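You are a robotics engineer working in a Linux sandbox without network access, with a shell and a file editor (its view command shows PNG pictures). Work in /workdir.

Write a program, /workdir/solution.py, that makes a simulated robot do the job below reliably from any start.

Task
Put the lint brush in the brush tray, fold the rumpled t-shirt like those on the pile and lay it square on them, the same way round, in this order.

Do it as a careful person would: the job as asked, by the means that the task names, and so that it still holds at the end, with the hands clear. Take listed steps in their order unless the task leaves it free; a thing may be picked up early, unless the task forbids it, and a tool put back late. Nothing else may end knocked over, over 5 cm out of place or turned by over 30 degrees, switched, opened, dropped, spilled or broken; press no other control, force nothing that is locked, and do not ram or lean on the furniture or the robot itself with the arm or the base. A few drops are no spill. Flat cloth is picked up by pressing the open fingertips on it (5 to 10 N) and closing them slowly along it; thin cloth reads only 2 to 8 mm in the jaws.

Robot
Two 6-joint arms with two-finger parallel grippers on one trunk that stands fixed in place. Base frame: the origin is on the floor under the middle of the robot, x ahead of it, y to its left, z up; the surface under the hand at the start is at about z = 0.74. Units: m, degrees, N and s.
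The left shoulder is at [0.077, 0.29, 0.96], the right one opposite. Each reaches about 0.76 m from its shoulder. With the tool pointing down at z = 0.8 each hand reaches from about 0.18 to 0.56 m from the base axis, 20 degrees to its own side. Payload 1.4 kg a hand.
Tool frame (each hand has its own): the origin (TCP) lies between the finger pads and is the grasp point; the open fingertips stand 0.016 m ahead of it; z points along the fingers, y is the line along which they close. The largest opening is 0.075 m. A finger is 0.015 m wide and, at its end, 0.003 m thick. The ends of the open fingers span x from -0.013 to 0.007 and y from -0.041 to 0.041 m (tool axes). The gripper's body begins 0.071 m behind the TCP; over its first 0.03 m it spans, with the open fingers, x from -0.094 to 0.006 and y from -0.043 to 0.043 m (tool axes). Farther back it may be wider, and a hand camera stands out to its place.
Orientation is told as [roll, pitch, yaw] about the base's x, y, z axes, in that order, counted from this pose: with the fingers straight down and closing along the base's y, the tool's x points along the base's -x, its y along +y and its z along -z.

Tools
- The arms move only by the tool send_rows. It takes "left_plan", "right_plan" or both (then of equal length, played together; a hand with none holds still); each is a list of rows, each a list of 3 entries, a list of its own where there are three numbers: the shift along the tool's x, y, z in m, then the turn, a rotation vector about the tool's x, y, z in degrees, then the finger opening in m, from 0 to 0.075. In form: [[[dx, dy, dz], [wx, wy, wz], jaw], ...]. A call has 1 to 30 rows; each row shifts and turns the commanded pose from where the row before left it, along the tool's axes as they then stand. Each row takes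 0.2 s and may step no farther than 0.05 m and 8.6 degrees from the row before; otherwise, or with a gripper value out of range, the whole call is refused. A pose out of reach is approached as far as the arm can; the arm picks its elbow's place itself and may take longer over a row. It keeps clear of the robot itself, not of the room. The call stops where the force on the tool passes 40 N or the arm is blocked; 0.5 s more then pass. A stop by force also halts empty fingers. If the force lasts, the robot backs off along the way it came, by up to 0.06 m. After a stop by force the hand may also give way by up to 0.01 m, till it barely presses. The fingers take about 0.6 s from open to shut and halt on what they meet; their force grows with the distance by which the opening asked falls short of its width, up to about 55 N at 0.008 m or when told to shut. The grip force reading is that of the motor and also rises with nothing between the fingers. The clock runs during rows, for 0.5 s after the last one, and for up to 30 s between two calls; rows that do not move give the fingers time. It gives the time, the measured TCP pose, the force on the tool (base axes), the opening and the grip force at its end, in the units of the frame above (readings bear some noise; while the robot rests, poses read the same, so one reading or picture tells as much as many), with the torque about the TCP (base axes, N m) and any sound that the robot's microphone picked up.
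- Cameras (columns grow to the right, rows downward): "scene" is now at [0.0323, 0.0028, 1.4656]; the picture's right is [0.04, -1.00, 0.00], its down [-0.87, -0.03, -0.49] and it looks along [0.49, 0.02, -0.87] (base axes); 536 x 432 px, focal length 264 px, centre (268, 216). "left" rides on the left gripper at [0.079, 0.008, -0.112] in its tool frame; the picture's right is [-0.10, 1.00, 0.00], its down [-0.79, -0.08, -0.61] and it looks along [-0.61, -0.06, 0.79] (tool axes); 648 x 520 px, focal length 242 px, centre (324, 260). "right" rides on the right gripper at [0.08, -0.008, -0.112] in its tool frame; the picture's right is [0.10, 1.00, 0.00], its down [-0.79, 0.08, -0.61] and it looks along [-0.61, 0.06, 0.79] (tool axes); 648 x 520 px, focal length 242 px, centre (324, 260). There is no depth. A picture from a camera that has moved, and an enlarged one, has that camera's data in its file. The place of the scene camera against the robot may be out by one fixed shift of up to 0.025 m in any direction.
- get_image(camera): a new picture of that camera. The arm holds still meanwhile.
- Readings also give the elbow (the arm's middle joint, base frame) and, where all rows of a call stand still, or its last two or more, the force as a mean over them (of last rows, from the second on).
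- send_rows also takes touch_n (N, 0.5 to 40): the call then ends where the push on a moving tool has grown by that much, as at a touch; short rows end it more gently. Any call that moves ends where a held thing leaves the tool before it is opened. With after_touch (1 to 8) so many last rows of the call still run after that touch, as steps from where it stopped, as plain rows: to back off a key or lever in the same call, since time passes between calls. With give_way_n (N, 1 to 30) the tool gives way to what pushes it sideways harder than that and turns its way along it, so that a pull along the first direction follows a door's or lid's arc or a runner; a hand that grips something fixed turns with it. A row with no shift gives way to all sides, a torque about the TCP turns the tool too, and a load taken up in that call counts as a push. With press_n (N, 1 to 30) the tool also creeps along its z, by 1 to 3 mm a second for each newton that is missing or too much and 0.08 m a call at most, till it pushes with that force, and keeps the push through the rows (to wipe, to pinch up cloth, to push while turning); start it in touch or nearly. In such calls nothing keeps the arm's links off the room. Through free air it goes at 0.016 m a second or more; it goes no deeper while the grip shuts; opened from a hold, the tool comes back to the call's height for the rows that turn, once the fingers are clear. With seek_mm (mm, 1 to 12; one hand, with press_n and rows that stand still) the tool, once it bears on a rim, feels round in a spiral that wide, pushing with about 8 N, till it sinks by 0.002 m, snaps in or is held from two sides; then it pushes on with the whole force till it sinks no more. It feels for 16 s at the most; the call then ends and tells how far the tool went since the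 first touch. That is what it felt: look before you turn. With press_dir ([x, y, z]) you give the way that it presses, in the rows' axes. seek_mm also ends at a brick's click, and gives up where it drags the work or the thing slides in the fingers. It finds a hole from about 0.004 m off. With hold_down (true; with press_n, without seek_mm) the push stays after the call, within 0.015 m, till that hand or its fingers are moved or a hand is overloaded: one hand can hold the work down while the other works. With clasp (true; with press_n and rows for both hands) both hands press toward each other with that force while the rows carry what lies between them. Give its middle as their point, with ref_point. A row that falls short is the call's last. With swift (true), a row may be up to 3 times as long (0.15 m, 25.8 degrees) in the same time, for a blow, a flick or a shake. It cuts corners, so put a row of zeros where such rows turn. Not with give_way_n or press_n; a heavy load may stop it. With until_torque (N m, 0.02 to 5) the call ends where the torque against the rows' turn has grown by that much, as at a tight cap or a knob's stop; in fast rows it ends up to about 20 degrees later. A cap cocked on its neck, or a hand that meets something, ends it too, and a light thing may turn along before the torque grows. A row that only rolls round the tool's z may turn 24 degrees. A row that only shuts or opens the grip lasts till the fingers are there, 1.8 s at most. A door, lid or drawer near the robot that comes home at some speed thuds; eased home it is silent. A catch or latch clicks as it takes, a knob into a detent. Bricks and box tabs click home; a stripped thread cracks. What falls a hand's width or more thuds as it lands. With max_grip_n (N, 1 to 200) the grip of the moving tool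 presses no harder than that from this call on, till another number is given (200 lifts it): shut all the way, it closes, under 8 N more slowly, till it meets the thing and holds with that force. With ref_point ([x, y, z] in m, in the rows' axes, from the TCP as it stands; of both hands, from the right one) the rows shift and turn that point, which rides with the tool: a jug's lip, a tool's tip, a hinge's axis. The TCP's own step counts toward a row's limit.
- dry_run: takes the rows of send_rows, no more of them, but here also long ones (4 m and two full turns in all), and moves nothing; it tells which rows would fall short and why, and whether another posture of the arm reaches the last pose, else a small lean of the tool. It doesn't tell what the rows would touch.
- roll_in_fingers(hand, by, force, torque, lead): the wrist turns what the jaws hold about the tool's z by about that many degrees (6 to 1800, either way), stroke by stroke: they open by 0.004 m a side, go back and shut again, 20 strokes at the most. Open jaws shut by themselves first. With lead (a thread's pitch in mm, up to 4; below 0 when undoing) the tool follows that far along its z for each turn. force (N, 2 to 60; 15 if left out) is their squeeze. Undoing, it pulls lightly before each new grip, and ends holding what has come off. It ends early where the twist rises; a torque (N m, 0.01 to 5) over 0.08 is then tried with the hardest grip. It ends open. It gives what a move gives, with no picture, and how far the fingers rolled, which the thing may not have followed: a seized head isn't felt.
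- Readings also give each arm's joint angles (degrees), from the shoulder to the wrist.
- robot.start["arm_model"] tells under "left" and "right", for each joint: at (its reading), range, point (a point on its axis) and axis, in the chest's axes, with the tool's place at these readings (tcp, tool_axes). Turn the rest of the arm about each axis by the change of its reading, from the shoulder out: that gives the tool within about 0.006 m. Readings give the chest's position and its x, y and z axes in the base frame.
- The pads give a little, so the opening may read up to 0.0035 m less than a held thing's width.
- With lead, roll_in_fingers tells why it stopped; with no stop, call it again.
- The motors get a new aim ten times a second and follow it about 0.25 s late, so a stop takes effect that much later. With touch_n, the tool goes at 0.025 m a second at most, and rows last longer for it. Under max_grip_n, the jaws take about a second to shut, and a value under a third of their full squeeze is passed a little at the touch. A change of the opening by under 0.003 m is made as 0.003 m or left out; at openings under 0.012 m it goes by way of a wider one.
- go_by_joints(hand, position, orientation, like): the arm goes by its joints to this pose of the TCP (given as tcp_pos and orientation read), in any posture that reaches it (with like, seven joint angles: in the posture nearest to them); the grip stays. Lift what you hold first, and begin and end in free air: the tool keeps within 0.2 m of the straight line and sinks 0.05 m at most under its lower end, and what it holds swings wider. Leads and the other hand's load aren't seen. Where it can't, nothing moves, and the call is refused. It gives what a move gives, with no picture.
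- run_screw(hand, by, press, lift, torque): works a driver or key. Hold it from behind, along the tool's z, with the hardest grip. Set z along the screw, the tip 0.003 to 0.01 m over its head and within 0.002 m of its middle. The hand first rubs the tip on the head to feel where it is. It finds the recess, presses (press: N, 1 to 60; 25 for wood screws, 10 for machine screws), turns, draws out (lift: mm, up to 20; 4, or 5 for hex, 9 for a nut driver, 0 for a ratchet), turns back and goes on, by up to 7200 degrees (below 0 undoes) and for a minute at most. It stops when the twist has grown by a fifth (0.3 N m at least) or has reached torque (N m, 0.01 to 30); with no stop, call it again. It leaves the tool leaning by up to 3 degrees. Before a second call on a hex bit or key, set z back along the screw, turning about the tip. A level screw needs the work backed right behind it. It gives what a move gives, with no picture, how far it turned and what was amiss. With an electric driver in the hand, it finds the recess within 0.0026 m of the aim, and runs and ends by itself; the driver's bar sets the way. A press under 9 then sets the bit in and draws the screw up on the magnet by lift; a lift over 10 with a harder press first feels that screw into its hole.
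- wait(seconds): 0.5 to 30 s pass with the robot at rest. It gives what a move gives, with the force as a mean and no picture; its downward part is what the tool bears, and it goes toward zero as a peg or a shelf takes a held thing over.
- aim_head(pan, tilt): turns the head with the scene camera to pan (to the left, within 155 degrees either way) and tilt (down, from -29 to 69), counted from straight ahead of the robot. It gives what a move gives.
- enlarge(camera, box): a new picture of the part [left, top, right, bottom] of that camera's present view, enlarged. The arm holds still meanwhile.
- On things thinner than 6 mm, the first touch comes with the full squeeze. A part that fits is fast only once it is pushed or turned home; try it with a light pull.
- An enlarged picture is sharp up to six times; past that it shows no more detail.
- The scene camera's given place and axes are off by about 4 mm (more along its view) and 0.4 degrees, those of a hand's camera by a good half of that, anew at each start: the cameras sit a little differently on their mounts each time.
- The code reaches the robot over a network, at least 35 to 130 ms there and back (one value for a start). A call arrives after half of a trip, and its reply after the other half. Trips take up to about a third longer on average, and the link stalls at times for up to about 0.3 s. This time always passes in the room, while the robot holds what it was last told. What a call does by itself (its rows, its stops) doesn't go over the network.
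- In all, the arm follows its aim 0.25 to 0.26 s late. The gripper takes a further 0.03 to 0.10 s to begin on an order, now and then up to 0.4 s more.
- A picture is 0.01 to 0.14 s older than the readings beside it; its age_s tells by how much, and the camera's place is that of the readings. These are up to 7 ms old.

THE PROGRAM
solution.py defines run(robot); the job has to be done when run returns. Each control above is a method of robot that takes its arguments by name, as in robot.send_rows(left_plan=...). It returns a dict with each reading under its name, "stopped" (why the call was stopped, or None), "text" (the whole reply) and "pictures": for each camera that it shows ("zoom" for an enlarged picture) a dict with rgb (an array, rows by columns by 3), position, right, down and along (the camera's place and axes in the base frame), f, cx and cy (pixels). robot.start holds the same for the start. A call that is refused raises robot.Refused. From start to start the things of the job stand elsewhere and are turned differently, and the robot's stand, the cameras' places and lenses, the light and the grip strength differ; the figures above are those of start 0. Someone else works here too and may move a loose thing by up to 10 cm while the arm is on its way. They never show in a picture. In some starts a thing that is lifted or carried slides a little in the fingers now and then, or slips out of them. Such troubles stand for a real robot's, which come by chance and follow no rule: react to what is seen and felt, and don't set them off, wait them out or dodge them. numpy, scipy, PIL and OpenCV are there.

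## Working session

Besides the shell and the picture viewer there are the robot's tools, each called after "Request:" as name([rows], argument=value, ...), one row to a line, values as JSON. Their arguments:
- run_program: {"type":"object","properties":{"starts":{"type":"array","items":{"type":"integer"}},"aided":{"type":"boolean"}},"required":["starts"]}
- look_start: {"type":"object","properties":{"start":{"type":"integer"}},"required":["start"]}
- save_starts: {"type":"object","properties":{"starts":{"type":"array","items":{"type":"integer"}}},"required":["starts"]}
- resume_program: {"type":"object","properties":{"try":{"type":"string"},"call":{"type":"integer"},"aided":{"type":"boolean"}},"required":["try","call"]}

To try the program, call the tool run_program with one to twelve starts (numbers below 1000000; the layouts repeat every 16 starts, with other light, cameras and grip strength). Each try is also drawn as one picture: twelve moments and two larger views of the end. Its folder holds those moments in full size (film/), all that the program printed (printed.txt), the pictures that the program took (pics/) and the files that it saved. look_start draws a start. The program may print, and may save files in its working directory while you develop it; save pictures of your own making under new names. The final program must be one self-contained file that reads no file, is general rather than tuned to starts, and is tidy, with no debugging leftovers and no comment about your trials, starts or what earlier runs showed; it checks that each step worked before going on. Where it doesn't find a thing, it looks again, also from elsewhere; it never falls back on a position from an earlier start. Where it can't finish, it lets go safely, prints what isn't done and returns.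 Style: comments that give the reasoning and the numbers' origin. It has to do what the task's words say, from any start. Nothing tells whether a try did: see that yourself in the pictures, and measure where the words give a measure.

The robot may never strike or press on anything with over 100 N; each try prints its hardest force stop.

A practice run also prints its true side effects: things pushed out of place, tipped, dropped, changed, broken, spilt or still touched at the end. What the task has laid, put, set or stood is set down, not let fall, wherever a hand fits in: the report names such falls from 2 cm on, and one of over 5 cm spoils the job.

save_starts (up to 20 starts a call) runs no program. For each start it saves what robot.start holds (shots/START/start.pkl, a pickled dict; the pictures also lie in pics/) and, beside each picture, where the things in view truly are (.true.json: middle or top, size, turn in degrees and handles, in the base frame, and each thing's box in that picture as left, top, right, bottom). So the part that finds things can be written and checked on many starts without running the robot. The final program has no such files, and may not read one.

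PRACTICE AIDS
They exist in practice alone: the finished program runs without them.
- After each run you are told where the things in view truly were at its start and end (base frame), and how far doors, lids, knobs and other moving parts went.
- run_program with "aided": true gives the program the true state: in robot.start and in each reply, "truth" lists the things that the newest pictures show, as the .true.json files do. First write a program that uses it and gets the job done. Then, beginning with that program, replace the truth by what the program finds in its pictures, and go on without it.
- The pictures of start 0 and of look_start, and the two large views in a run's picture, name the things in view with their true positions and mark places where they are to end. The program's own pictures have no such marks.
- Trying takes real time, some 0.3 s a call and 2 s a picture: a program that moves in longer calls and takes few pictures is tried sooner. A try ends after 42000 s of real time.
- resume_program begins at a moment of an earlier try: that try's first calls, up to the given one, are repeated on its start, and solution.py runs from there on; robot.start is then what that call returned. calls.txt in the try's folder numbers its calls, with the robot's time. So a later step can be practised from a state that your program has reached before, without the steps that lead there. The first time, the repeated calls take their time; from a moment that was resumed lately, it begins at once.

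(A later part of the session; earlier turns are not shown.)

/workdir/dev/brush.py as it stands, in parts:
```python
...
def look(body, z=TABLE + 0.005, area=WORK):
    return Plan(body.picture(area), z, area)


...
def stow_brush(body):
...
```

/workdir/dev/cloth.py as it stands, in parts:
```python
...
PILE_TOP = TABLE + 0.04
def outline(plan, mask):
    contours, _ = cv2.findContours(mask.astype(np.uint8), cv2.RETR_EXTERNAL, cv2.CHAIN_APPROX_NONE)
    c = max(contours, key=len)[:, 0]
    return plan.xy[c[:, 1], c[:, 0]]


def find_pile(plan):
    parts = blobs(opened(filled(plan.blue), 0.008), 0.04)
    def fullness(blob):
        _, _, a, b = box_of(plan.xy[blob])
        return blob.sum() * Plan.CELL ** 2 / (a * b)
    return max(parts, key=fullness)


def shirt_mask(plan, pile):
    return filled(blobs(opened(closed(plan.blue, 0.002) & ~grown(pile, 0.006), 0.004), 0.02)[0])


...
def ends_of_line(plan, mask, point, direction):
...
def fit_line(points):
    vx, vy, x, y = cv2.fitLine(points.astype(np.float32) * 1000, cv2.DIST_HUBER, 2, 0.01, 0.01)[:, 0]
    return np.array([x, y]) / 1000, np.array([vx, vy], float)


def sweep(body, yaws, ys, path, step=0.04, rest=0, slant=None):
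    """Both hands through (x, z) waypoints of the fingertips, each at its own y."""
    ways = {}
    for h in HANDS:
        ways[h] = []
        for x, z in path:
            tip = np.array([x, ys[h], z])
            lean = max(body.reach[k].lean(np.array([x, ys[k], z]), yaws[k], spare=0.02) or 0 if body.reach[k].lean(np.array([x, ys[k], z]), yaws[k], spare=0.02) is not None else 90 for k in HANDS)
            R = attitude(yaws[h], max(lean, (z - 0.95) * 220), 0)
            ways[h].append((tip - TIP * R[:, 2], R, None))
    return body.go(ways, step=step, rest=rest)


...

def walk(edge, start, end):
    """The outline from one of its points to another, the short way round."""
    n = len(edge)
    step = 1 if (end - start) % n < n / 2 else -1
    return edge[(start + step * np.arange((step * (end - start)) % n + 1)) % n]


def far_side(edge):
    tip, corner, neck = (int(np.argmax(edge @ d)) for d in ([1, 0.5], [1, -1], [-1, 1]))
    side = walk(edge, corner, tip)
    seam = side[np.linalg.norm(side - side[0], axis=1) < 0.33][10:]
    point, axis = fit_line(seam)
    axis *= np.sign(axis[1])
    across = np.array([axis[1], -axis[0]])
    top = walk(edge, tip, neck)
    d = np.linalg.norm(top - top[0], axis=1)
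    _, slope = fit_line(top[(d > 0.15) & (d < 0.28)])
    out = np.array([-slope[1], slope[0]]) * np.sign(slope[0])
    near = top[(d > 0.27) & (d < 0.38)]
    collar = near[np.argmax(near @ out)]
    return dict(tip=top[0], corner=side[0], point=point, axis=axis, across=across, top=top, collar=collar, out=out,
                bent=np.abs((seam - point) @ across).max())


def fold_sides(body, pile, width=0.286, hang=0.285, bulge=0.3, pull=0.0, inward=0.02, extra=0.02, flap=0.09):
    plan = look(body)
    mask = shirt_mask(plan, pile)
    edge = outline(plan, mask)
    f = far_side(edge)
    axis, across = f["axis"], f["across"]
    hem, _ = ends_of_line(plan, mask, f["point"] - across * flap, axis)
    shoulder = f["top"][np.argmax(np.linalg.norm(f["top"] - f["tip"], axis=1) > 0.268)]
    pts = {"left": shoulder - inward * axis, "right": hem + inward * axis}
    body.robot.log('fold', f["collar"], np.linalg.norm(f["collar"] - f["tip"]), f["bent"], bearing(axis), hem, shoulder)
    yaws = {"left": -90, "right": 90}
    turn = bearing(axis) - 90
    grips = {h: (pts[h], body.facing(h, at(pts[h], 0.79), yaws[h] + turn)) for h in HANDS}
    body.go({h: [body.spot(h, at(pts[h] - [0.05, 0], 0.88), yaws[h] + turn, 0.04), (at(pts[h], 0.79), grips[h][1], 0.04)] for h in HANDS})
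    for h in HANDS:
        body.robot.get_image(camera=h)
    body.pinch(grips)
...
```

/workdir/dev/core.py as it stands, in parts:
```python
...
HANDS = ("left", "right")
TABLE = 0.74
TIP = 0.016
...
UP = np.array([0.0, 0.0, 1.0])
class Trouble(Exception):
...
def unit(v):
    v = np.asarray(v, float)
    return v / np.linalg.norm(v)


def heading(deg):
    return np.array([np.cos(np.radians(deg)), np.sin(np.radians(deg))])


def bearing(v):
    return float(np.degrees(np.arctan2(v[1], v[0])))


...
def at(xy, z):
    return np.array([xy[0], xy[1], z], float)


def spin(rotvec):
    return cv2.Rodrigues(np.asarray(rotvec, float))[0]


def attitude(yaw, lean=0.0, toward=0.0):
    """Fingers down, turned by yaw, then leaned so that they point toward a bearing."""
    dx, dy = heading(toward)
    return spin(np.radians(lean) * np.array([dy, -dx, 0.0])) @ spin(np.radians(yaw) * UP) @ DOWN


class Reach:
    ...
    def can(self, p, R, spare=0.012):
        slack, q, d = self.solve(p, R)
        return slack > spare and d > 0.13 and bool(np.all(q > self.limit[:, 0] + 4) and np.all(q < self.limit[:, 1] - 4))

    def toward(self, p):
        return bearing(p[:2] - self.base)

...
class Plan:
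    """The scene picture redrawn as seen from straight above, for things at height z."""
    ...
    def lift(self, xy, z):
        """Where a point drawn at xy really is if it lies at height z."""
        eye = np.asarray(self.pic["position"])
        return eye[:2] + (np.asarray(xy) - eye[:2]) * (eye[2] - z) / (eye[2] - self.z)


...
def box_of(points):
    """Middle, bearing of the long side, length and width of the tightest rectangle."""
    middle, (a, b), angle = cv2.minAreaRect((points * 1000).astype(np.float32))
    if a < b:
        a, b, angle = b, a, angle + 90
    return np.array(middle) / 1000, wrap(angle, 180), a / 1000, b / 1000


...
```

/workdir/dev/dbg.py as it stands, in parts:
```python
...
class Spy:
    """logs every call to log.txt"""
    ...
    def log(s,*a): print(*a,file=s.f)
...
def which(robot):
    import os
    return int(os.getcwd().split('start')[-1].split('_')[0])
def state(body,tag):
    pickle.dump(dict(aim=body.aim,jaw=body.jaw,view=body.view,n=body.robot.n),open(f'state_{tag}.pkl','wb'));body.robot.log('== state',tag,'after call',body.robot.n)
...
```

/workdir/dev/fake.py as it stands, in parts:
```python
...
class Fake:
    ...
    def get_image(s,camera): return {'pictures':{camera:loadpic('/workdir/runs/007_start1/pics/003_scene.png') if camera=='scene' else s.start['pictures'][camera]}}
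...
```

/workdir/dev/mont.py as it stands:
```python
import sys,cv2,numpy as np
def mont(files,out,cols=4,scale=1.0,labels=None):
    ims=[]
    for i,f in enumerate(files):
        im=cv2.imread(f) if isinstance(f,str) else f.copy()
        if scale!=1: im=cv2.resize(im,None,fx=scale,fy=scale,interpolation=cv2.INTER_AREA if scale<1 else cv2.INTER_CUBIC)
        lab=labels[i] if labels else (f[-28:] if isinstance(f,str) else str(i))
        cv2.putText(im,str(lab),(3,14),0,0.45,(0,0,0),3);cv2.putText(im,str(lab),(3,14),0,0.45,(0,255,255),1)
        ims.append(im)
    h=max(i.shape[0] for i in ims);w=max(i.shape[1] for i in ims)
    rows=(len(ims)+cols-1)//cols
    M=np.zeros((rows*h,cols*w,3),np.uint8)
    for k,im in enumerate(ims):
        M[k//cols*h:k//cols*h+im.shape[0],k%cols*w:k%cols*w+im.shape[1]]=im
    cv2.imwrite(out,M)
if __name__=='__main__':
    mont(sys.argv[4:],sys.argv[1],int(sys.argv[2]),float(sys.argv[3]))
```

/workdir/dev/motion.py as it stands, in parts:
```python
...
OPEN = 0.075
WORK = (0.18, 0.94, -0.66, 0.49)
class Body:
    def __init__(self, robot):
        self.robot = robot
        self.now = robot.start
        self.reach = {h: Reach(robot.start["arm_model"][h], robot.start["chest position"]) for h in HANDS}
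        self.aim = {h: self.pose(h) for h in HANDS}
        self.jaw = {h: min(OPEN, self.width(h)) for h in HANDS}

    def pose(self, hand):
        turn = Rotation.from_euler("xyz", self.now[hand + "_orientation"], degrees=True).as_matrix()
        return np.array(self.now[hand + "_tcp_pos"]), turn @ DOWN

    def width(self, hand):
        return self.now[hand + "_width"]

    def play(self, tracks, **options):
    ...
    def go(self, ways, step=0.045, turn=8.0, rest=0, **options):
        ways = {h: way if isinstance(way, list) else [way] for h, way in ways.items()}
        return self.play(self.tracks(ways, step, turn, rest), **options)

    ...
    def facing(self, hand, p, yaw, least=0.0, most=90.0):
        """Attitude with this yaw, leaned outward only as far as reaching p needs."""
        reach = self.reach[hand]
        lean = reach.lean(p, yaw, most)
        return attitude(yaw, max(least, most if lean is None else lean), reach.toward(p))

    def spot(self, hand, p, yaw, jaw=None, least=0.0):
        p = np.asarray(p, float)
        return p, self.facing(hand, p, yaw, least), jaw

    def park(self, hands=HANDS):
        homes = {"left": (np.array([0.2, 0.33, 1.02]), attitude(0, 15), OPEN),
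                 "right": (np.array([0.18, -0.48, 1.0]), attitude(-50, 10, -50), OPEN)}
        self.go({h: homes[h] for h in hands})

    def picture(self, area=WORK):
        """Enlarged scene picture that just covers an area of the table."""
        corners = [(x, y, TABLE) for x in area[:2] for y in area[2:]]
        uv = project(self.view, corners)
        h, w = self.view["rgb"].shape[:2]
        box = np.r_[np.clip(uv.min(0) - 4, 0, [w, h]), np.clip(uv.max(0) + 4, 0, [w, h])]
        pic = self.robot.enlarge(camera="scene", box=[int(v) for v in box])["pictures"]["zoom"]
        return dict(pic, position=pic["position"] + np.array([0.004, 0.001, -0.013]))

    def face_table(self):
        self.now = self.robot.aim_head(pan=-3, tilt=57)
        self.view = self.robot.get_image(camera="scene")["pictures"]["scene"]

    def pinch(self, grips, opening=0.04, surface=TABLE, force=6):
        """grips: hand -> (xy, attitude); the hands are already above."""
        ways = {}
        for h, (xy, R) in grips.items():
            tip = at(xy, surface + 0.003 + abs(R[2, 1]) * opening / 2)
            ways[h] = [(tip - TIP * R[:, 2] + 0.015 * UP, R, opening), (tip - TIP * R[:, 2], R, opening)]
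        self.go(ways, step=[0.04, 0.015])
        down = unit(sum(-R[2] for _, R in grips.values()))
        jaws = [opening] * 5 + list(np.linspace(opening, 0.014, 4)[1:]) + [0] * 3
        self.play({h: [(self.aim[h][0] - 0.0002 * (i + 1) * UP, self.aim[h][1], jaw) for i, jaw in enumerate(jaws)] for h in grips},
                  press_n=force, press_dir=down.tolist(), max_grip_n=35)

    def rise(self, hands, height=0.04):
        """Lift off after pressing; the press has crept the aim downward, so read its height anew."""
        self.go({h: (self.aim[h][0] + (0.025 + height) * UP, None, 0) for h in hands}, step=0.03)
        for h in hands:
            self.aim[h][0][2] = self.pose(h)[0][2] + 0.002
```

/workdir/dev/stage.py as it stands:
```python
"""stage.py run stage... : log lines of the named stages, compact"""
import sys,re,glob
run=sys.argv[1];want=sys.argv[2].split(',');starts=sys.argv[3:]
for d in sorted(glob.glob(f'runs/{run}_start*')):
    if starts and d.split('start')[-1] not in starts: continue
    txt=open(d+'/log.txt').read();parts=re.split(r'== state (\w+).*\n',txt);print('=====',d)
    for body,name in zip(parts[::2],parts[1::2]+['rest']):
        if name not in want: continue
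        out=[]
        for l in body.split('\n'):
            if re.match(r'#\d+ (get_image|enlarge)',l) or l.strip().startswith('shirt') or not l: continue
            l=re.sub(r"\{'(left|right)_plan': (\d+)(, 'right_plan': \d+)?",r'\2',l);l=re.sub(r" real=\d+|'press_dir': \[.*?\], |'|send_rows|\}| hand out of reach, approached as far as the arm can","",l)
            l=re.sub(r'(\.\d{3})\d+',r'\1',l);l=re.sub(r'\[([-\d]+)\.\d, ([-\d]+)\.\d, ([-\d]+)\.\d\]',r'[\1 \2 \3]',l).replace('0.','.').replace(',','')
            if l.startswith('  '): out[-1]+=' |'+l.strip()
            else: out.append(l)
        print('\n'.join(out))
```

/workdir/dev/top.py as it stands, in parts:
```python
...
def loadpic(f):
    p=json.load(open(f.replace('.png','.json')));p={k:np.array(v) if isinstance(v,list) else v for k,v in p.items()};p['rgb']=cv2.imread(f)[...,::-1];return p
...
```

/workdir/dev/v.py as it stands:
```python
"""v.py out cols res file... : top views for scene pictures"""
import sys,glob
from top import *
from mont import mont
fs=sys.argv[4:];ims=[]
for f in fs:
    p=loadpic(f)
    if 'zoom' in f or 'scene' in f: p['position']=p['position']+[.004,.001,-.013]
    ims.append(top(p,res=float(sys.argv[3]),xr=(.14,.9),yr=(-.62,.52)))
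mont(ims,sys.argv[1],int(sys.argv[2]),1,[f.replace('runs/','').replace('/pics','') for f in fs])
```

View /workdir/view/a.png

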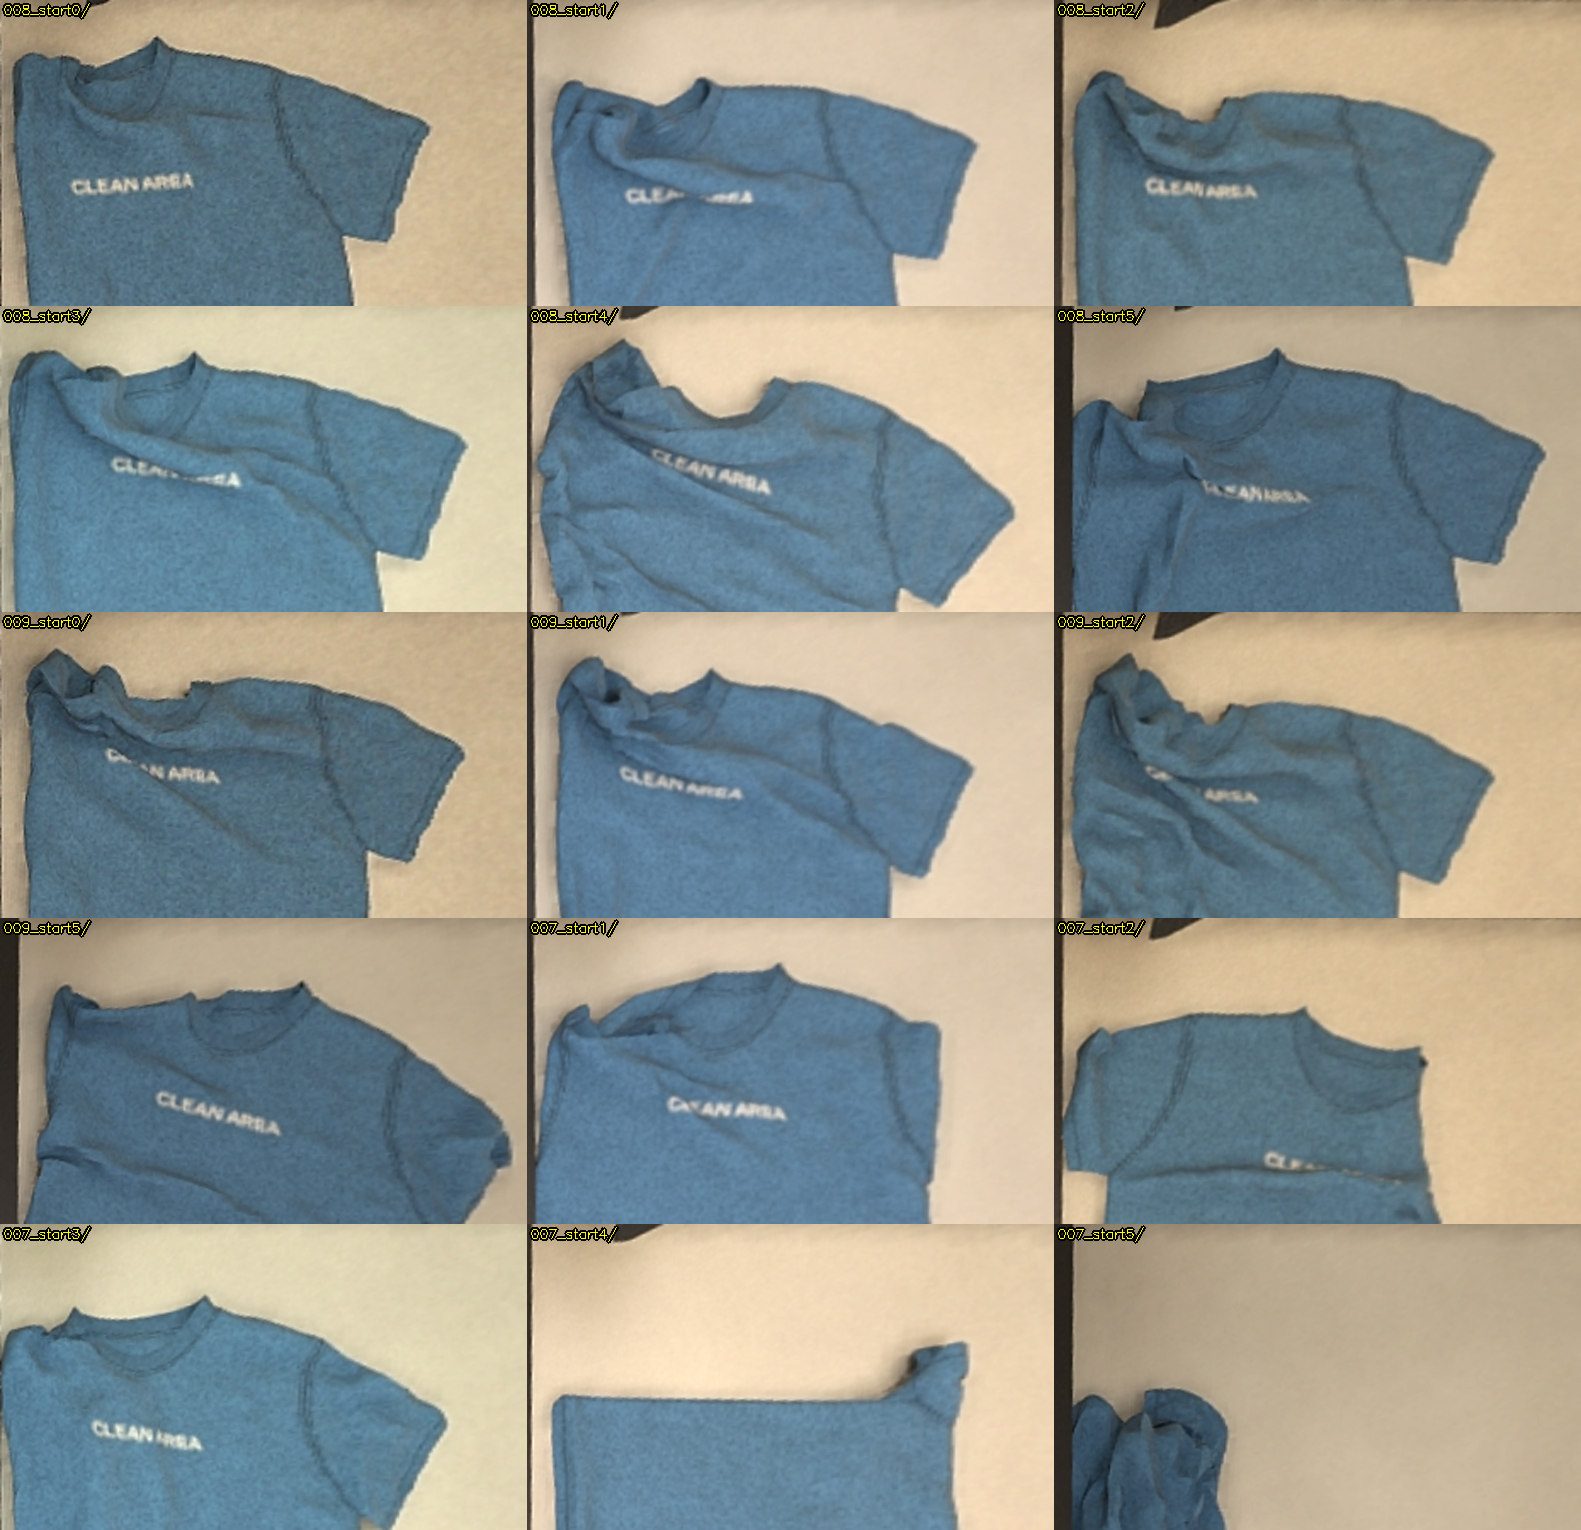

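```bash
cd /workdir; cp dev/cloth.py dev/cloth_old.py; python3 - <<'E'
s=open('dev/motion.py').read()
a=s.index("    def park");b=s.index("    def picture")
s=s[:a]+'''    def must(self, ways, **how):
        if not self.go(ways, **how):
            raise Trouble(self.now["stopped"] or "a pose was out of reach")

    def park(self, hands=HANDS):
        homes = {"left": (np.array([0.2, 0.33, 1.02]), attitude(0, 15), OPEN),
                 "right": (np.array([0.18, -0.48, 1.0]), attitude(-50, 10, -50), OPEN)}
        self.go({h: [(homes[h][0] + [0.1, 0, -0.02], *homes[h][1:]), homes[h]] for h in hands})

    def hover(self, grips, opening, z=0.8):
        """Bring the hands over their spots, well clear of the platform that the arms stand on."""
        ways = {}
        for h, (xy, R) in grips.items():
            p = self.aim[h][0]
            yaw = bearing(R[:2, 1]) - 90
            ways[h] = [(np.array([max(p[0], 0.3), p[1], p[2]]), None, opening),
                       self.spot(h, [max(xy[0] - 0.02, 0.27), xy[1], z + 0.09], yaw), (at(xy, z), R, None)]
        self.must(ways)

'''+s[b:]
a=s.index("    def pinch");
s=s[:a]+'''    def pinch(self, grips, opening=0.04, surface=TABLE, force=6):
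        """grips: hand -> (xy, attitude); the hands are already above. Returns the hands that got nothing."""
        ways = {}
        for h, (xy, R) in grips.items():
            tip = at(xy, surface + 0.003 + abs(R[2, 1]) * opening / 2)
            ways[h] = [(tip - TIP * R[:, 2] + 0.015 * UP, R, opening), (tip - TIP * R[:, 2] - 0.005 * UP, R, opening)]
        self.go(ways, step=[0.04, 0.015])
        down = unit(sum(-R[2] for _, R in grips.values()))
        jaws = [opening] * 4 + list(np.linspace(opening, 0.014, 4)[1:]) + [0] * 3
        self.play({h: [(self.aim[h][0] - 0.0002 * (i + 1) * UP, self.aim[h][1], jaw) for i, jaw in enumerate(jaws)] for h in grips},
                  press_n=force, press_dir=down.tolist(), max_grip_n=35)
        self.rise(grips)
        return [h for h in grips if self.width(h) < 0.001]

    def rise(self, hands, height=0.03):
        """Lift off after pressing; the press has crept the aim downward, so read its height anew."""
        self.go({h: (self.aim[h][0] + (0.025 + height) * UP, None, 0) for h in hands}, step=0.03)
        for h in hands:
            self.aim[h][0][2] = self.pose(h)[0][2] + 0.002
'''
open('dev/motion.py','w').write(s)

s=open('dev/cloth.py').read()
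s=s[:s.index("def sweep")]+'''def walk(edge, start, end):
    """The outline from one of its points to another, the short way round."""
    n = len(edge)
    step = 1 if (end - start) % n < n / 2 else -1
    return edge[(start + step * np.arange((step * (end - start)) % n + 1)) % n]


def peaks(edge, reach=12):
    """How far each point of the outline stands out from the chord between its neighbours."""
    before, after = np.roll(edge, reach, 0), np.roll(edge, -reach, 0)
    chord = after - before
    normal = np.c_[chord[:, 1], -chord[:, 0]] / np.maximum(np.linalg.norm(chord, axis=1), 1e-6)[:, None]
    normal *= np.sign(np.sum(normal * (edge - edge.mean(0))))
    return np.sum((edge - before) * normal, 1)


def far_side(edge):
    tip, corner = (int(np.argmax(edge @ d)) for d in ([1, 0.5], [1, -1]))
    side = walk(edge, corner, tip)
    seam = side[np.linalg.norm(side - side[0], axis=1) < 0.33][10:]
    point, axis = fit_line(seam)
    axis *= np.sign(axis[1])
    across = np.array([axis[1], -axis[0]])
    inward, up = ((edge - side[0]) @ np.c_[-across, axis]).T
    score = np.where((inward > 0.1) & (inward < 0.26) & (up > 0.5), peaks(edge) + 0.1 * up - 0.02 * inward, -1)
    k = int(np.argmax(score))
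    top = walk(edge, k, tip)
    return dict(tip=edge[tip], corner=side[0], point=point, axis=axis, across=across, top=top, collar=edge[k], sharp=peaks(edge)[k],
                inward=inward[k], up=up[k], bent=np.abs((seam - point) @ across).max())


def take(body, spots, opening=0.04):
    """spots: hand -> (xy, yaw, inward). Pinch there; a hand that gets nothing tries again farther in."""
    todo = list(spots)
    for attempt in range(3):
        grips = {}
        for h in todo:
            xy, yaw, inward = spots[h]
            xy = xy + 0.008 * attempt * np.asarray(inward)
            grips[h] = xy, body.facing(h, at(xy, 0.79), yaw)
        if attempt:
            body.must({h: (at(xy, 0.8), R, opening) for h, (xy, R) in grips.items()})
        else:
            body.hover(grips, opening)
            if body.peek:
                for h in todo:
                    body.robot.get_image(camera=h)
        todo = body.pinch(grips, opening, force=6 + 2 * attempt)
        if not todo:
            return
    raise Trouble("the fingers got no cloth")


class Line:
    """The shirt held along y between both hands, as on a clothes line."""
    YAW = {"left": -90, "right": 90}

    def __init__(self, body, span, left=0.385):
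        self.body, self.span, self.left = body, span, left

    def move(self, path, step=0.04, rest=0):
        body, ys = self.body, {"left": self.left, "right": self.left - self.span}
        ways = {h: [] for h in HANDS}
        for x, z in path:
            for h in HANDS:
                tip = np.array([x, ys[h], z])
                for lean in range(0, 91, 2):
                    R = attitude(self.YAW[h], lean, 0)
                    if lean >= (z - 0.95) * 220 and body.reach[h].can(tip - TIP * R[:, 2], R, 0.015):
                        break
                ways[h].append((tip - TIP * R[:, 2], R, None))
        self.last = path[-1]
        body.must(ways, step=step, rest=rest)

    def measured(self):
        return self.body.pose("left")[0][1] - self.body.pose("right")[0][1]

    def tighten(self, lag):
        """Draw the hands apart till the cloth holds them back by this much."""
        for _ in range(4):
            behind = self.span - self.measured()
            self.body.robot.log('span', round(self.span, 3), round(behind, 3))
            if behind > max(lag, 0.018) - 0.003:
                break
            self.span += max(0.02, lag - behind + 0.005)
            self.move([self.last], step=0.02, rest=1)
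        self.span = self.measured() + lag


def release(body, hands=HANDS, opening=0.025):
    ways = {}
    for h in hands:
        p, R = body.aim[h]
        ways[h] = [(p + 0.0005 * UP, R, opening), (p + 0.001 * UP, R, opening), (p + 0.04 * UP, R, opening), (p + 0.09 * UP, R, opening)]
    body.go(ways, step=[0.02, 0.02, 0.02, 0.05])


def spread(body, pile, inset=0.025, from_tip=0.13, lag=0.008, top=1.33):
    plan = look(body)
    mask = shirt_mask(plan, pile)
    edge = outline(plan, mask)
    corner = edge[np.argmax(edge @ [-1, 1])]
    tip = edge[np.argmax(edge @ [0.6, 1])]
    H = ends_of_line(plan, mask, corner - [0, inset], np.array([1.0, 0]))[0] + [0.015, 0]
    L = plan.lift(ends_of_line(plan, mask, tip - [0, from_tip], np.array([1.0, 0]))[1], TABLE + 0.015) - [0.022, 0]
    body.robot.log('spread', H, L)
    take(body, {"left": (L, -110, (-1, 0))}, 0.05)
    body.must({"left": [body.spot("left", [0.55, 0.2, 0.86], -90), body.spot("left", [0.52, 0.33, 0.86], -90)]})
    take(body, {"right": (H, 90, (1, -1))})
    body.must({"left": (np.array([0.5, 0.37, 1.0]), attitude(-90, 30), None), "right": (np.array([0.38, -0.06, 1.0]), attitude(90, 30, 10), None)})
    line = Line(body, 0.54)
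    line.move([(0.5, 1.12), (0.52, top)], rest=1)
    line.tighten(lag)
    body.robot.get_image(camera="scene")
    line.move([(0.58, top - 0.02), (0.63, 1.24), (0.55, 1.14), (0.3, 0.9), (0.24, 0.85), (0.24, 0.77)])
    release(body)
    body.park()


def fold_sides(body, pile, width=0.286, hang=0.285, bulge=0.3, pull=0.0, inward=0.02, lag=0.03, flap=0.105):
    plan = look(body)
    mask = shirt_mask(plan, pile)
    edge = outline(plan, mask)
    f = far_side(edge)
    axis, across = f["axis"], f["across"]
    hem, _ = ends_of_line(plan, mask, f["point"] - across * flap, axis)
    shoulder = f["top"][np.argmax((f["top"] - f["collar"]) @ across > 0.063)]
    pts = {"left": shoulder - inward * axis, "right": hem + inward * axis}
    body.robot.log('fold', f["collar"], *np.round([f["sharp"], f["inward"], f["up"], f["bent"], bearing(axis)], 3), hem, shoulder)
    turn = bearing(axis) - 90
    body.peek = True
    take(body, {"left": (pts["left"], turn - 90, -axis), "right": (pts["right"], turn + 90, axis)})
    body.peek = False
    line = Line(body, np.linalg.norm(pts["left"] - pts["right"]) + 0.02)
    near = 0.26
    line.move([(0.53, 0.93), (0.55, 1.1), (0.53, 1.3)], rest=1)
    line.tighten(lag)
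    body.robot.get_image(camera="scene")
    line.move([(0.5, 1.25), (0.3, TABLE + hang + 0.02), (near, TABLE + hang)], step=0.03)
    run = width - 0.015 + pull
    path = []
    for t in np.linspace(0, 1, 9)[1:]:
        chord = np.array([t, 1 - t])
        q = chord + bulge * (unit(chord) - chord)
        path.append((near + run * q[0], TABLE + 0.008 + (hang - 0.008) * q[1]))
    line.move(path, step=0.03)
    line.span = line.measured()
    line.move(path[-1:])
    release(body)
    body.park()


def stack(body, pile, pile_box, length=0.365, inward=0.018, reach_x=0.49, swing=0.045, dip=0.0, extra=0.015):
    plan = look(body)
    mask = shirt_mask(plan, pile)
    edge = outline(plan, mask)
    middle, yaw, _, _ = box_of(edge)
    axis = heading(yaw) * np.sign(heading(yaw)[1])
    across = np.array([axis[1], -axis[0]])
    top = np.percentile((edge - middle) @ axis, 99)
    near, far = ends_of_line(plan, mask, middle + axis * (top - length - 0.008), across)
    pts = {"left": near + inward * across, "right": far - inward * across}
    body.robot.log('stack', near, far, bearing(across))
    yaw = bearing(across)
    take(body, {"left": (pts["left"], yaw, across), "right": (pts["right"], yaw + 15, -across)})
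    span = np.linalg.norm(pts["left"] - pts["right"]) + extra
    def pair(mid, z, yaw, tilt=0):
        out = {}
        for h, sign in (("left", -1), ("right", 1)):
            tip = at(np.array(mid) + sign * span / 2 * heading(yaw), z)
            for lean in range(0, 91, 2):
                R = spin(np.radians(tilt) * np.array([0, 1.0, 0])) @ attitude(yaw + 15 * (h == "right"), lean, body.reach[h].toward(tip))
                if all(body.reach[h].can(tip - TIP * R[:, 2] + dz * UP, R, 0.004) for dz in (0, 0.09 if z < 0.85 else 0)) and lean >= (z - 0.92) * 150:
                    break
            out[h] = (tip - TIP * R[:, 2], R, None)
        return out
    def run(stops, step):
        stops = [pair(*s) for s in stops]
        return body.must({h: [s[h] for s in stops] for h in HANDS}, step=step)
    mid = (pts["left"] + pts["right"]) / 2
    (px, py), x0 = pile_box
    high = PILE_TOP + length + 0.015
    run([(mid + [0.01, 0], 0.88, yaw - 5), (mid + [0.02, -0.03], 1.03, -30), ((0.42, -0.05), 1.13, -60), ((0.42, -0.2), high, -90), ((0.40, py), high, -90)], 0.04)
    body.robot.get_image(camera="scene")
    body.robot.get_image(camera="right")
    run([((reach_x, py), high - 0.015, -90), ((reach_x, py), high - 0.04 - dip, -90), ((0.42, py), 1.0 - dip, -90), ((0.3, py), 0.89, -90), ((0.23, py), 0.83, -90, 10), ((x0 + 0.01, py), PILE_TOP + 0.02, -90, 20)], [swing, 0.04, 0.035, 0.035, 0.03, 0.02])
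    release(body)
    body.go({"left": body.spot("left", [0.3, 0.0, 0.98], -45)})
    body.park()
'''
open('dev/cloth.py','w').write(s)
s=open('dev/motion.py').read()
s=s.replace("        self.robot = robot\n","        self.robot = robot\n        self.peek = False\n")
open('dev/motion.py','w').write(s)
E
cat > solution.py <<'E'
import sys;sys.path.insert(0,'/workdir/dev')
from cloth import *
import dbg
def run(robot):
    v=dbg.which(robot)%6;robot=dbg.Spy(robot)
    b=Body(robot);b.park();b.face_table()
    pile=find_pile(look(b))
    try:
        stow_brush(b);dbg.state(b,'brush')
        spread(b,pile,**[{},dict(from_tip=.11),dict(from_tip=.15),dict(inset=.05),dict(from_tip=.15,inset=.05),dict(lag=.02)][v]);dbg.state(b,'flat')
        fold_sides(b,pile,**[{},dict(lag=.05),dict(bulge=.6,lag=.04),dict(lag=.04),dict(bulge=0,lag=.04),dict(pull=.015,lag=.04)][v]);dbg.state(b,'strip')
        stack(b,pile,((.367,-.396),.185),**[{},dict(dip=.02),dict(swing=.02),dict(dip=.04),{},dict(swing=.02,dip=.03)][v]);dbg.state(b,'done')
    except Trouble as e: print('trouble',e);return
    look(b);look(b,area=(.16,.62,-.6,-.2))
E
cat > /tmp/t.py <<'E'
import sys,glob;sys.path.insert(0,'/workdir/dev')
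from cloth import *
from top import loadpic
def L(f,area=WORK):
    p=loadpic(f);p['position']=p['position']+[.004,.001,-.013];return Plan(p,TABLE+.005,area)
fs=[sorted(glob.glob(f'runs/008_start{i}/pics/*zoom.png'))[4] for i in range(6)]+[sorted(glob.glob(f'runs/009_start{i}/pics/*zoom.png'))[4] for i in (0,1,2,5)]+[sorted(glob.glob(f'runs/007_start{i}/pics/*zoom.png'))[-1] for i in (1,3)]
for n in fs:
    zs=sorted(glob.glob(n.split('pics')[0]+'pics/*zoom.png'))
    pile=find_pile(L(zs[0]));pl=L(n);m=shirt_mask(pl,pile);f=far_side(outline(pl,m))
    print(n[5:15],f['collar'],np.round([np.linalg.norm(f['collar']-f['tip']),f['sharp'],f['inward'],f['up'],f['bent']],3),round(bearing(f['axis'])))
E
python3 /tmp/t.py; python3 dev/fake.py runs/008_start0/pics/{004,005,013,025,044,064}_zoom.png
```

```text
008_start0 [0.362 0.428] [0.333 0.013 0.213 0.642 0.003] 92
008_start1 [0.386 0.384] [0.325 0.016 0.221 0.604 0.002] 90
008_start2 [0.384 0.358] [0.312 0.012 0.215 0.575 0.005] 89
008_start3 [0.408 0.416] [0.33  0.012 0.228 0.618 0.003] 88
008_start4 [0.474 0.39 ] [0.311 0.021 0.226 0.536 0.003] 67
008_start5 [0.442 0.422] [0.329 0.014 0.201 0.647 0.002] 91
009_start0 [0.444 0.388] [0.286 0.021 0.183 0.568 0.008] 84
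009_start1 [0.396 0.404] [0.321 0.013 0.239 0.589 0.01 ] 82
009_start2 [0.424 0.366] [0.276 0.018 0.21  0.542 0.01 ] 75
009_start5 [0.534 0.396] [0.279 0.012 0.211 0.631 0.006] 75
007_start1 [0.476 0.418] [0.198 0.012 0.193 0.628 0.01 ] 87
007_start3 [0.424 0.386] [0.305 0.011 0.168 0.649 0.015] 88
```

Request:
run_program(starts=[0,1,2,3,4,5], aided=true)

```text
start 0: the program ran to its end; ended at 143 s after 69 calls; force stops 0; side effects: clean tee is still touched; picture: runs/010_start0/film.png
truly, at the start (base frame, m): lint brush middle [0.439, 0.333, 0.752], turned -24.0 degrees; brush tray top [0.726, -0.392, 0.744], turned -59.0 degrees; cleanroom t-shirt middle [0.451, -0.041, 0.754], its own corners (two of the hem, then the upper outer ends) [[0.212, 0.164, 0.742], [0.201, -0.19, 0.764], [0.577, -0.237, 0.743], [0.594, 0.231, 0.747]], the middle of its top edge [0.597, -0.049, 0.77], 44% lying open; folded cleanroom t-shirt middle [0.367, -0.396, 0.769], turned -89.0 degrees; folded cleanroom t-shirt middle [0.385, -0.403, 0.749], turned -91.0 degrees
truly, at the end (base frame, m): lint brush middle [0.736, -0.406, 0.756], turned -52.0 degrees; brush tray top [0.725, -0.392, 0.744], turned -59.0 degrees; cleanroom t-shirt middle [0.371, 0.1, 0.809], its own corners (two of the hem, then the upper outer ends) [[0.248, -0.012, 0.742], [0.415, -0.112, 0.742], [0.42, 0.215, 0.741], [0.484, 0.106, 0.741]], the middle of its top edge [0.23, 0.232, 0.744], 26% lying open
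trouble a pose was out of reach

start 1: the program ran to its end; ended at 152 s after 70 calls; force stops 0; side effects: clean tee is still touched; picture: runs/010_start1/film.png
truly, at the start (base frame, m): lint brush middle [0.401, 0.337, 0.752], turned -8.0 degrees; brush tray top [0.686, -0.323, 0.744], turned -90.0 degrees; cleanroom t-shirt middle [0.451, -0.041, 0.754], its own corners (two of the hem, then the upper outer ends) [[0.212, 0.164, 0.742], [0.201, -0.19, 0.764], [0.577, -0.237, 0.743], [0.594, 0.231, 0.747]], the middle of its top edge [0.597, -0.049, 0.77], 44% lying open; folded cleanroom t-shirt middle [0.367, -0.396, 0.769], turned -89.0 degrees; folded cleanroom t-shirt middle [0.385, -0.403, 0.749], turned -91.0 degrees
truly, at the end (base frame, m): lint brush middle [0.7, -0.305, 0.756], turned -89.0 degrees; brush tray top [0.686, -0.323, 0.744], turned -90.0 degrees; cleanroom t-shirt middle [0.413, 0.066, 0.767], its own corners (two of the hem, then the upper outer ends) [[0.339, -0.214, 0.742], [0.485, -0.227, 0.741], [0.389, 0.214, 0.759], [0.374, 0.152, 0.741]], the middle of its top edge [0.388, 0.336, 0.742], 45% lying open; brush tray middle [0.686, -0.323, 0.752], turned -90.0 degrees; folded cleanroom t-shirt middle [0.363, -0.398, 0.769], turned -88.0 degrees; folded cleanroom t-shirt middle [0.385, -0.403, 0.749], turned -91.0 degrees
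trouble a pose was out of reach

start 2: the program ran to its end; ended at 147 s after 67 calls; force stops 0; side effects: clean tee is still touched; picture: runs/010_start2/film.png
truly, at the start (base frame, m): lint brush middle [0.332, 0.304, 0.752], turned -35.0 degrees; brush tray top [0.738, -0.373, 0.744], turned -80.0 degrees; cleanroom t-shirt middle [0.451, -0.041, 0.754], its own corners (two of the hem, then the upper outer ends) [[0.212, 0.164, 0.742], [0.201, -0.19, 0.764], [0.577, -0.237, 0.743], [0.594, 0.231, 0.747]], the middle of its top edge [0.597, -0.049, 0.77], 44% lying open; folded cleanroom t-shirt middle [0.367, -0.396, 0.769], turned -89.0 degrees; folded cleanroom t-shirt middle [0.385, -0.403, 0.749], turned -91.0 degrees
truly, at the end (base frame, m): lint brush middle [0.729, -0.387, 0.756], turned -76.0 degrees; brush tray top [0.729, -0.372, 0.744], turned -79.0 degrees; cleanroom t-shirt middle [0.442, 0.045, 0.831], its own corners (two of the hem, then the upper outer ends) [[0.361, -0.046, 0.742], [0.528, -0.096, 0.742], [0.448, 0.096, 0.746], [0.496, 0.026, 0.741]], the middle of its top edge [0.45, 0.237, 0.742], 25% lying open
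trouble a pose was out of reach

start 3: the program ran to its end; ended at 160 s after 74 calls; force stops 0; side effects: none; picture: runs/010_start3/film.png
truly, at the start (base frame, m): lint brush middle [0.41, 0.292, 0.752], turned 5.0 degrees; cleanroom t-shirt middle [0.451, -0.041, 0.754], its own corners (two of the hem, then the upper outer ends) [[0.212, 0.164, 0.742], [0.201, -0.19, 0.764], [0.577, -0.237, 0.743], [0.594, 0.231, 0.747]], the middle of its top edge [0.597, -0.049, 0.77], 44% lying open; folded cleanroom t-shirt middle [0.367, -0.396, 0.769], turned -89.0 degrees; folded cleanroom t-shirt middle [0.385, -0.403, 0.749], turned -91.0 degrees
truly, at the end (base frame, m): lint brush middle [0.668, -0.38, 0.756], turned 97.0 degrees; brush tray top [0.675, -0.365, 0.744], turned -89.0 degrees; cleanroom t-shirt middle [0.399, -0.245, 0.793], its own corners (two of the hem, then the upper outer ends) [[0.396, -0.191, 0.751], [0.351, -0.295, 0.78], [0.413, -0.206, 0.744], [0.413, -0.27, 0.782]], the middle of its top edge [0.451, -0.163, 0.742], 17% lying open; folded cleanroom t-shirt middle [0.367, -0.396, 0.769], turned -89.0 degrees; folded cleanroom t-shirt middle [0.385, -0.403, 0.749], turned -91.0 degrees

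start 4: the program ran to its end; ended at 145 s after 70 calls; force stops 0; side effects: none; picture: runs/010_start4/film.png
truly, at the start (base frame, m): lint brush middle [0.328, 0.245, 0.752], turned -20.0 degrees; cleanroom t-shirt middle [0.451, -0.041, 0.754], its own corners (two of the hem, then the upper outer ends) [[0.212, 0.164, 0.742], [0.201, -0.19, 0.764], [0.577, -0.237, 0.743], [0.594, 0.231, 0.747]], the middle of its top edge [0.597, -0.049, 0.77], 44% lying open; folded cleanroom t-shirt middle [0.367, -0.396, 0.769], turned -89.0 degrees; folded cleanroom t-shirt middle [0.385, -0.403, 0.749], turned -91.0 degrees
truly, at the end (base frame, m): lint brush middle [0.72, -0.357, 0.756], turned 73.0 degrees; brush tray top [0.72, -0.345, 0.744], turned -105.0 degrees; cleanroom t-shirt middle [0.385, -0.381, 0.797], its own corners (two of the hem, then the upper outer ends) [[0.373, -0.247, 0.762], [0.434, -0.541, 0.769], [0.474, -0.542, 0.763], [0.465, -0.268, 0.78]], the middle of its top edge [0.447, -0.366, 0.783], 31% lying open; folded cleanroom t-shirt middle [0.365, -0.397, 0.769], turned -88.0 degrees; folded cleanroom t-shirt middle [0.385, -0.403, 0.749], turned -91.0 degrees

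start 5: the program ran to its end; ended at 158 s after 73 calls; force stops 0; side effects: clean tee is still touched; picture: runs/010_start5/film.png
truly, at the start (base frame, m): lint brush middle [0.399, 0.276, 0.752], turned 18.0 degrees; cleanroom t-shirt middle [0.451, -0.041, 0.754], its own corners (two of the hem, then the upper outer ends) [[0.212, 0.164, 0.742], [0.201, -0.19, 0.764], [0.577, -0.237, 0.743], [0.594, 0.231, 0.747]], the middle of its top edge [0.597, -0.049, 0.77], 44% lying open; folded cleanroom t-shirt middle [0.367, -0.396, 0.769], turned -89.0 degrees; folded cleanroom t-shirt middle [0.385, -0.403, 0.749], turned -91.0 degrees
truly, at the end (base frame, m): lint brush middle [0.774, -0.305, 0.756], turned -77.0 degrees; brush tray top [0.753, -0.31, 0.744], turned -79.0 degrees; cleanroom t-shirt middle [0.429, 0.094, 0.766], its own corners (two of the hem, then the upper outer ends) [[0.368, -0.194, 0.742], [0.5, -0.199, 0.742], [0.443, 0.247, 0.75], [0.487, 0.187, 0.741]], the middle of its top edge [0.383, 0.379, 0.743], 49% lying open; brush tray middle [0.753, -0.31, 0.752], turned -79.0 degrees
trouble a pose was out of reach
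```

```bash
cd /workdir; python3 dev/stage.py 010 strip,done,rest | grep -E "==|fold|stack|span|press|!!|STOP" | cut -c1-270;  python3 dev/v.py view/a.png 3 .002 $(for i in 0 1 2 3 4 5; do ls runs/010_start$i/pics/*zoom.png | sed -n '5p;6p'; done)
```

```text
===== runs/010_start0
fold [.51  .394] .006 .109 .524 .003 9.802 [ .523 -.130] [.574 .388]
#43  10 press_n: 6 max_grip_n: 35 t=91.3 |l [.579 .370 .757] [1 1 -88] F [8 0 8] w .002 g 34.4 |r [.524 -.107 .758] [-1 -0 90] F [1 1 8] w .002 g 34.7
span .501 .009
span .528 .01
span .553 .015
span .573 .02
stack [.285 .029 ] [.556 .033] .848
#59  10 press_n: 6 max_grip_n: 35 t=13.3 |l [.304 .019 .760] [-1 -0 0] F [-0 1 9] w .002 g 34.2 |r [.555 .045 .759] [10 -28 13] F [-7 -4 8] w .0 g 3.4
#63  10 press_n: 8 max_grip_n: 35 t=134.8 !!right: row 3 (row 3: the arm would meet the robots body; short by .0 m and .0 degrees) |r [.534 .035 .764] [8 -23 14] F [-5 -4 2] w .04 g .0
#67  10 press_n: 10 max_grip_n: 35 t=139.1 !!right: row 1 (row 1: the arm would meet the robots body; short by .0 m and .0 degrees) |r [.519 .029 .772] [8 -21 14] F [6 3 0] w .04 g .2
#69  23 t=142.7 !!right: row 8 (row 8: the arm cant take that pose from this posture; short by .024 m and 3.0 degrees) |l [.324 .064 1.043] [-2 -16 -28] F [-1 1 -6] w .002 g 34.1 |r [.542 -.049 1.035] [21 -25 -15] F [-2 -0 -0] w .0 g 31.6
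===== runs/010_start1
fold [.51  .444] .017 .169 .599 .01 8.709 [ .493 -.152] [.568 .402]
#44  10 press_n: 6 max_grip_n: 35 t=96.5 |l [.571 .384 .754] [0 1 -99] F [-5 -0 9] w .0 g 5.8 |r [.493 -.135 .758] [0 0 80] F [-1 0 9] w .003 g 34.2
#48  10 press_n: 8 max_grip_n: 35 t=108.0 |l [.572 .378 .754] [1 1 -99] F [-10 -1 11] w .0 g 34.7
#52  10 press_n: 10 max_grip_n: 35 t=115.0 |l [.57 .370 .754] [0 1 -98] F [-4 -0 11] w .002 g 33.9
span .539 .011
span .583 .014
span .624 .02
span .66 .036
stack [.289   .007] [.568   .007] 3.508e-15
#68  10 press_n: 6 max_grip_n: 35 t=15.3 |l [.309 .003 .759] [-0 -0 -0] F [1 0 9] w .002 g 34.0 |r [.555 .009 .761] [8 -24 13] F [-12 -6 8] w .001 g 33.5
#70  23 t=152.4 !!right: row 3 (row 3: the arm cant take that pose from this posture; short by .021 m and 1.0 degrees) |l [.308 .016 .894] [1 1 -4] F [-2 1 -3] w .002 g 33.0 |r [.558 -.003 .883] [9 -24 9] F [-6 -2 1] w .001 g 33.3
===== runs/010_start2
fold [.428 .372] .018 .173 .516 .003 83.521 [ .446 -.152] [.49 .35]
#45  10 press_n: 6 max_grip_n: 35 t=10.1 |l [.495 .330 .758] [1 0 -96] F [-3 -0 9] w .003 g 37.8 |r [.449 -.135 .756] [-0 0 83] F [-3 0 10] w .0 g 2.0
#49  10 press_n: 8 max_grip_n: 35 t=107.4 |r [.453 -.129 .756] [-1 1 83] F [-2 -0 10] w .004 g 37.3
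span .484 .013
span .516 .014
span .548 .013
span .58 .013
stack [.293 .030] [.558 .028] -.493
#65  10 press_n: 6 max_grip_n: 35 t=143.8 |l [.311 .019 .761] [-1 -0 -0] F [0 1 9] w .003 g 37.5 |r [.549 .030 .761] [9 -27 12] F [-6 -4 8] w .002 g 36.8
#67  24 t=147.1 !!right: row 8 (row 8: the arm cant take that pose from this posture; short by .012 m and 2.0 degrees) |l [.327 .054 1.013] [-2 -13 -24] F [2 -1 -2] w .002 g 37.6 |r [.546 -.039 1.002] [18 -25 -11] F [-1 0 -2] w .002 g 36.4
===== runs/010_start3
fold [.456 .378] .006 .122 .538 .017 85.39 [ .458 -.156] [.518 .354]
#45  10 press_n: 6 max_grip_n: 35 t=98.1 |l [.519 .336 .755] [0 0 -94] F [-4 0 7] w .002 g 36.7 |r [.455 -.129 .760] [-1 -0 85] F [-3 -1 8] w .004 g 35.8
span .494 .011
span .528 .016
span .557 .029
span .577 .04
stack [.289 .047 ] [.564 .046] -.205
#60  10 press_n: 6 max_grip_n: 35 t=136.8 |l [.306 .037 .761] [-2 -0 -0] F [-1 2 9] w .002 g 36.0 |r [.552 .063 .768] [13 -32 11] F [-7 -4 9] w .0 g .2
#63  3 t=14.4 !!right: row 2 (row 2: the arm would meet the other arm; short by .01 m and .0 degrees) |r [.531 .051 .776] [10 -25 12] F [9 6 -0] w .04 g .1
#64  10 press_n: 8 max_grip_n: 35 t=141.3 !!right: row 1 (row 1: the arm would meet the robots body; short by .0 m and .0 degrees) |r [.531 .051 .776] [10 -25 12] F [5 3 -0] w .04 g .0
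===== runs/010_start4
fold [.486 .39 ] .01 .102 .541 .025 81.612 [ .441 -.138] [.546 .362]
#44  10 press_n: 6 max_grip_n: 35 t=93.2 |l [.548 .343 .758] [0 0 -98] F [-5 -0 8] w .003 g 31.0 |r [.434 -.116 .759] [-0 0 81] F [-1 0 8] w .002 g 3.9
span .491 .008
span .528 .007
span .567 .008
span .604 .011
stack [.285 .017] [.550 .015] -.380
#60  10 press_n: 6 max_grip_n: 35 t=127.1 |l [.305 .006 .76] [-1 -0 -0] F [-3 3 10] w .002 g 3.1 |r [.526 .022 .766] [8 -22 13] F [-7 -5 7] w .002 g 3.6
===== runs/010_start5
fold [.474 .42 ] .005 .132 .606 .004 89.011 [ .502 -.178] [.538 .43 ]
#47  10 press_n: 6 max_grip_n: 35 t=102.0 |l [.544 .400 .754] [1 1 -92] F [-4 -5 9] w .0 g .2 |r [.506 -.155 .758] [-1 0 89] F [-7 -2 9] w .002 g 37.0
#51  10 press_n: 8 max_grip_n: 35 t=112.6 |l [.539 .397 .754] [0 0 -91] F [-4 -2 10] w .0 g 11.3
#55  10 press_n: 10 max_grip_n: 35 t=12.2 |l [.540 .396 .754] [0 1 -90] F [-8 -0 10] w .002 g 38.6
span .59 .012
span .623 .015
span .653 .026
span .673 .033
stack [.303 .039] [.594 .042] .734
#71  10 press_n: 6 max_grip_n: 35 t=156.1 |l [.323 .032 .761] [-1 -1 0] F [2 0 10] w .002 g 36.7 |r [.596 .060 .757] [13 -36 11] F [-8 -4 8] w .001 g 36.5
#73  24 t=158.4 !!right: row 4 (row 4: the arm is stretched; short by .022 m and 1.0 degrees) |l [.318 .051 .888] [0 0 -3] F [-0 -0 -3] w .002 g 36.6 |r [.590 .040 .880] [14 -34 8] F [-4 -2 1] w .001 g 36.6
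```

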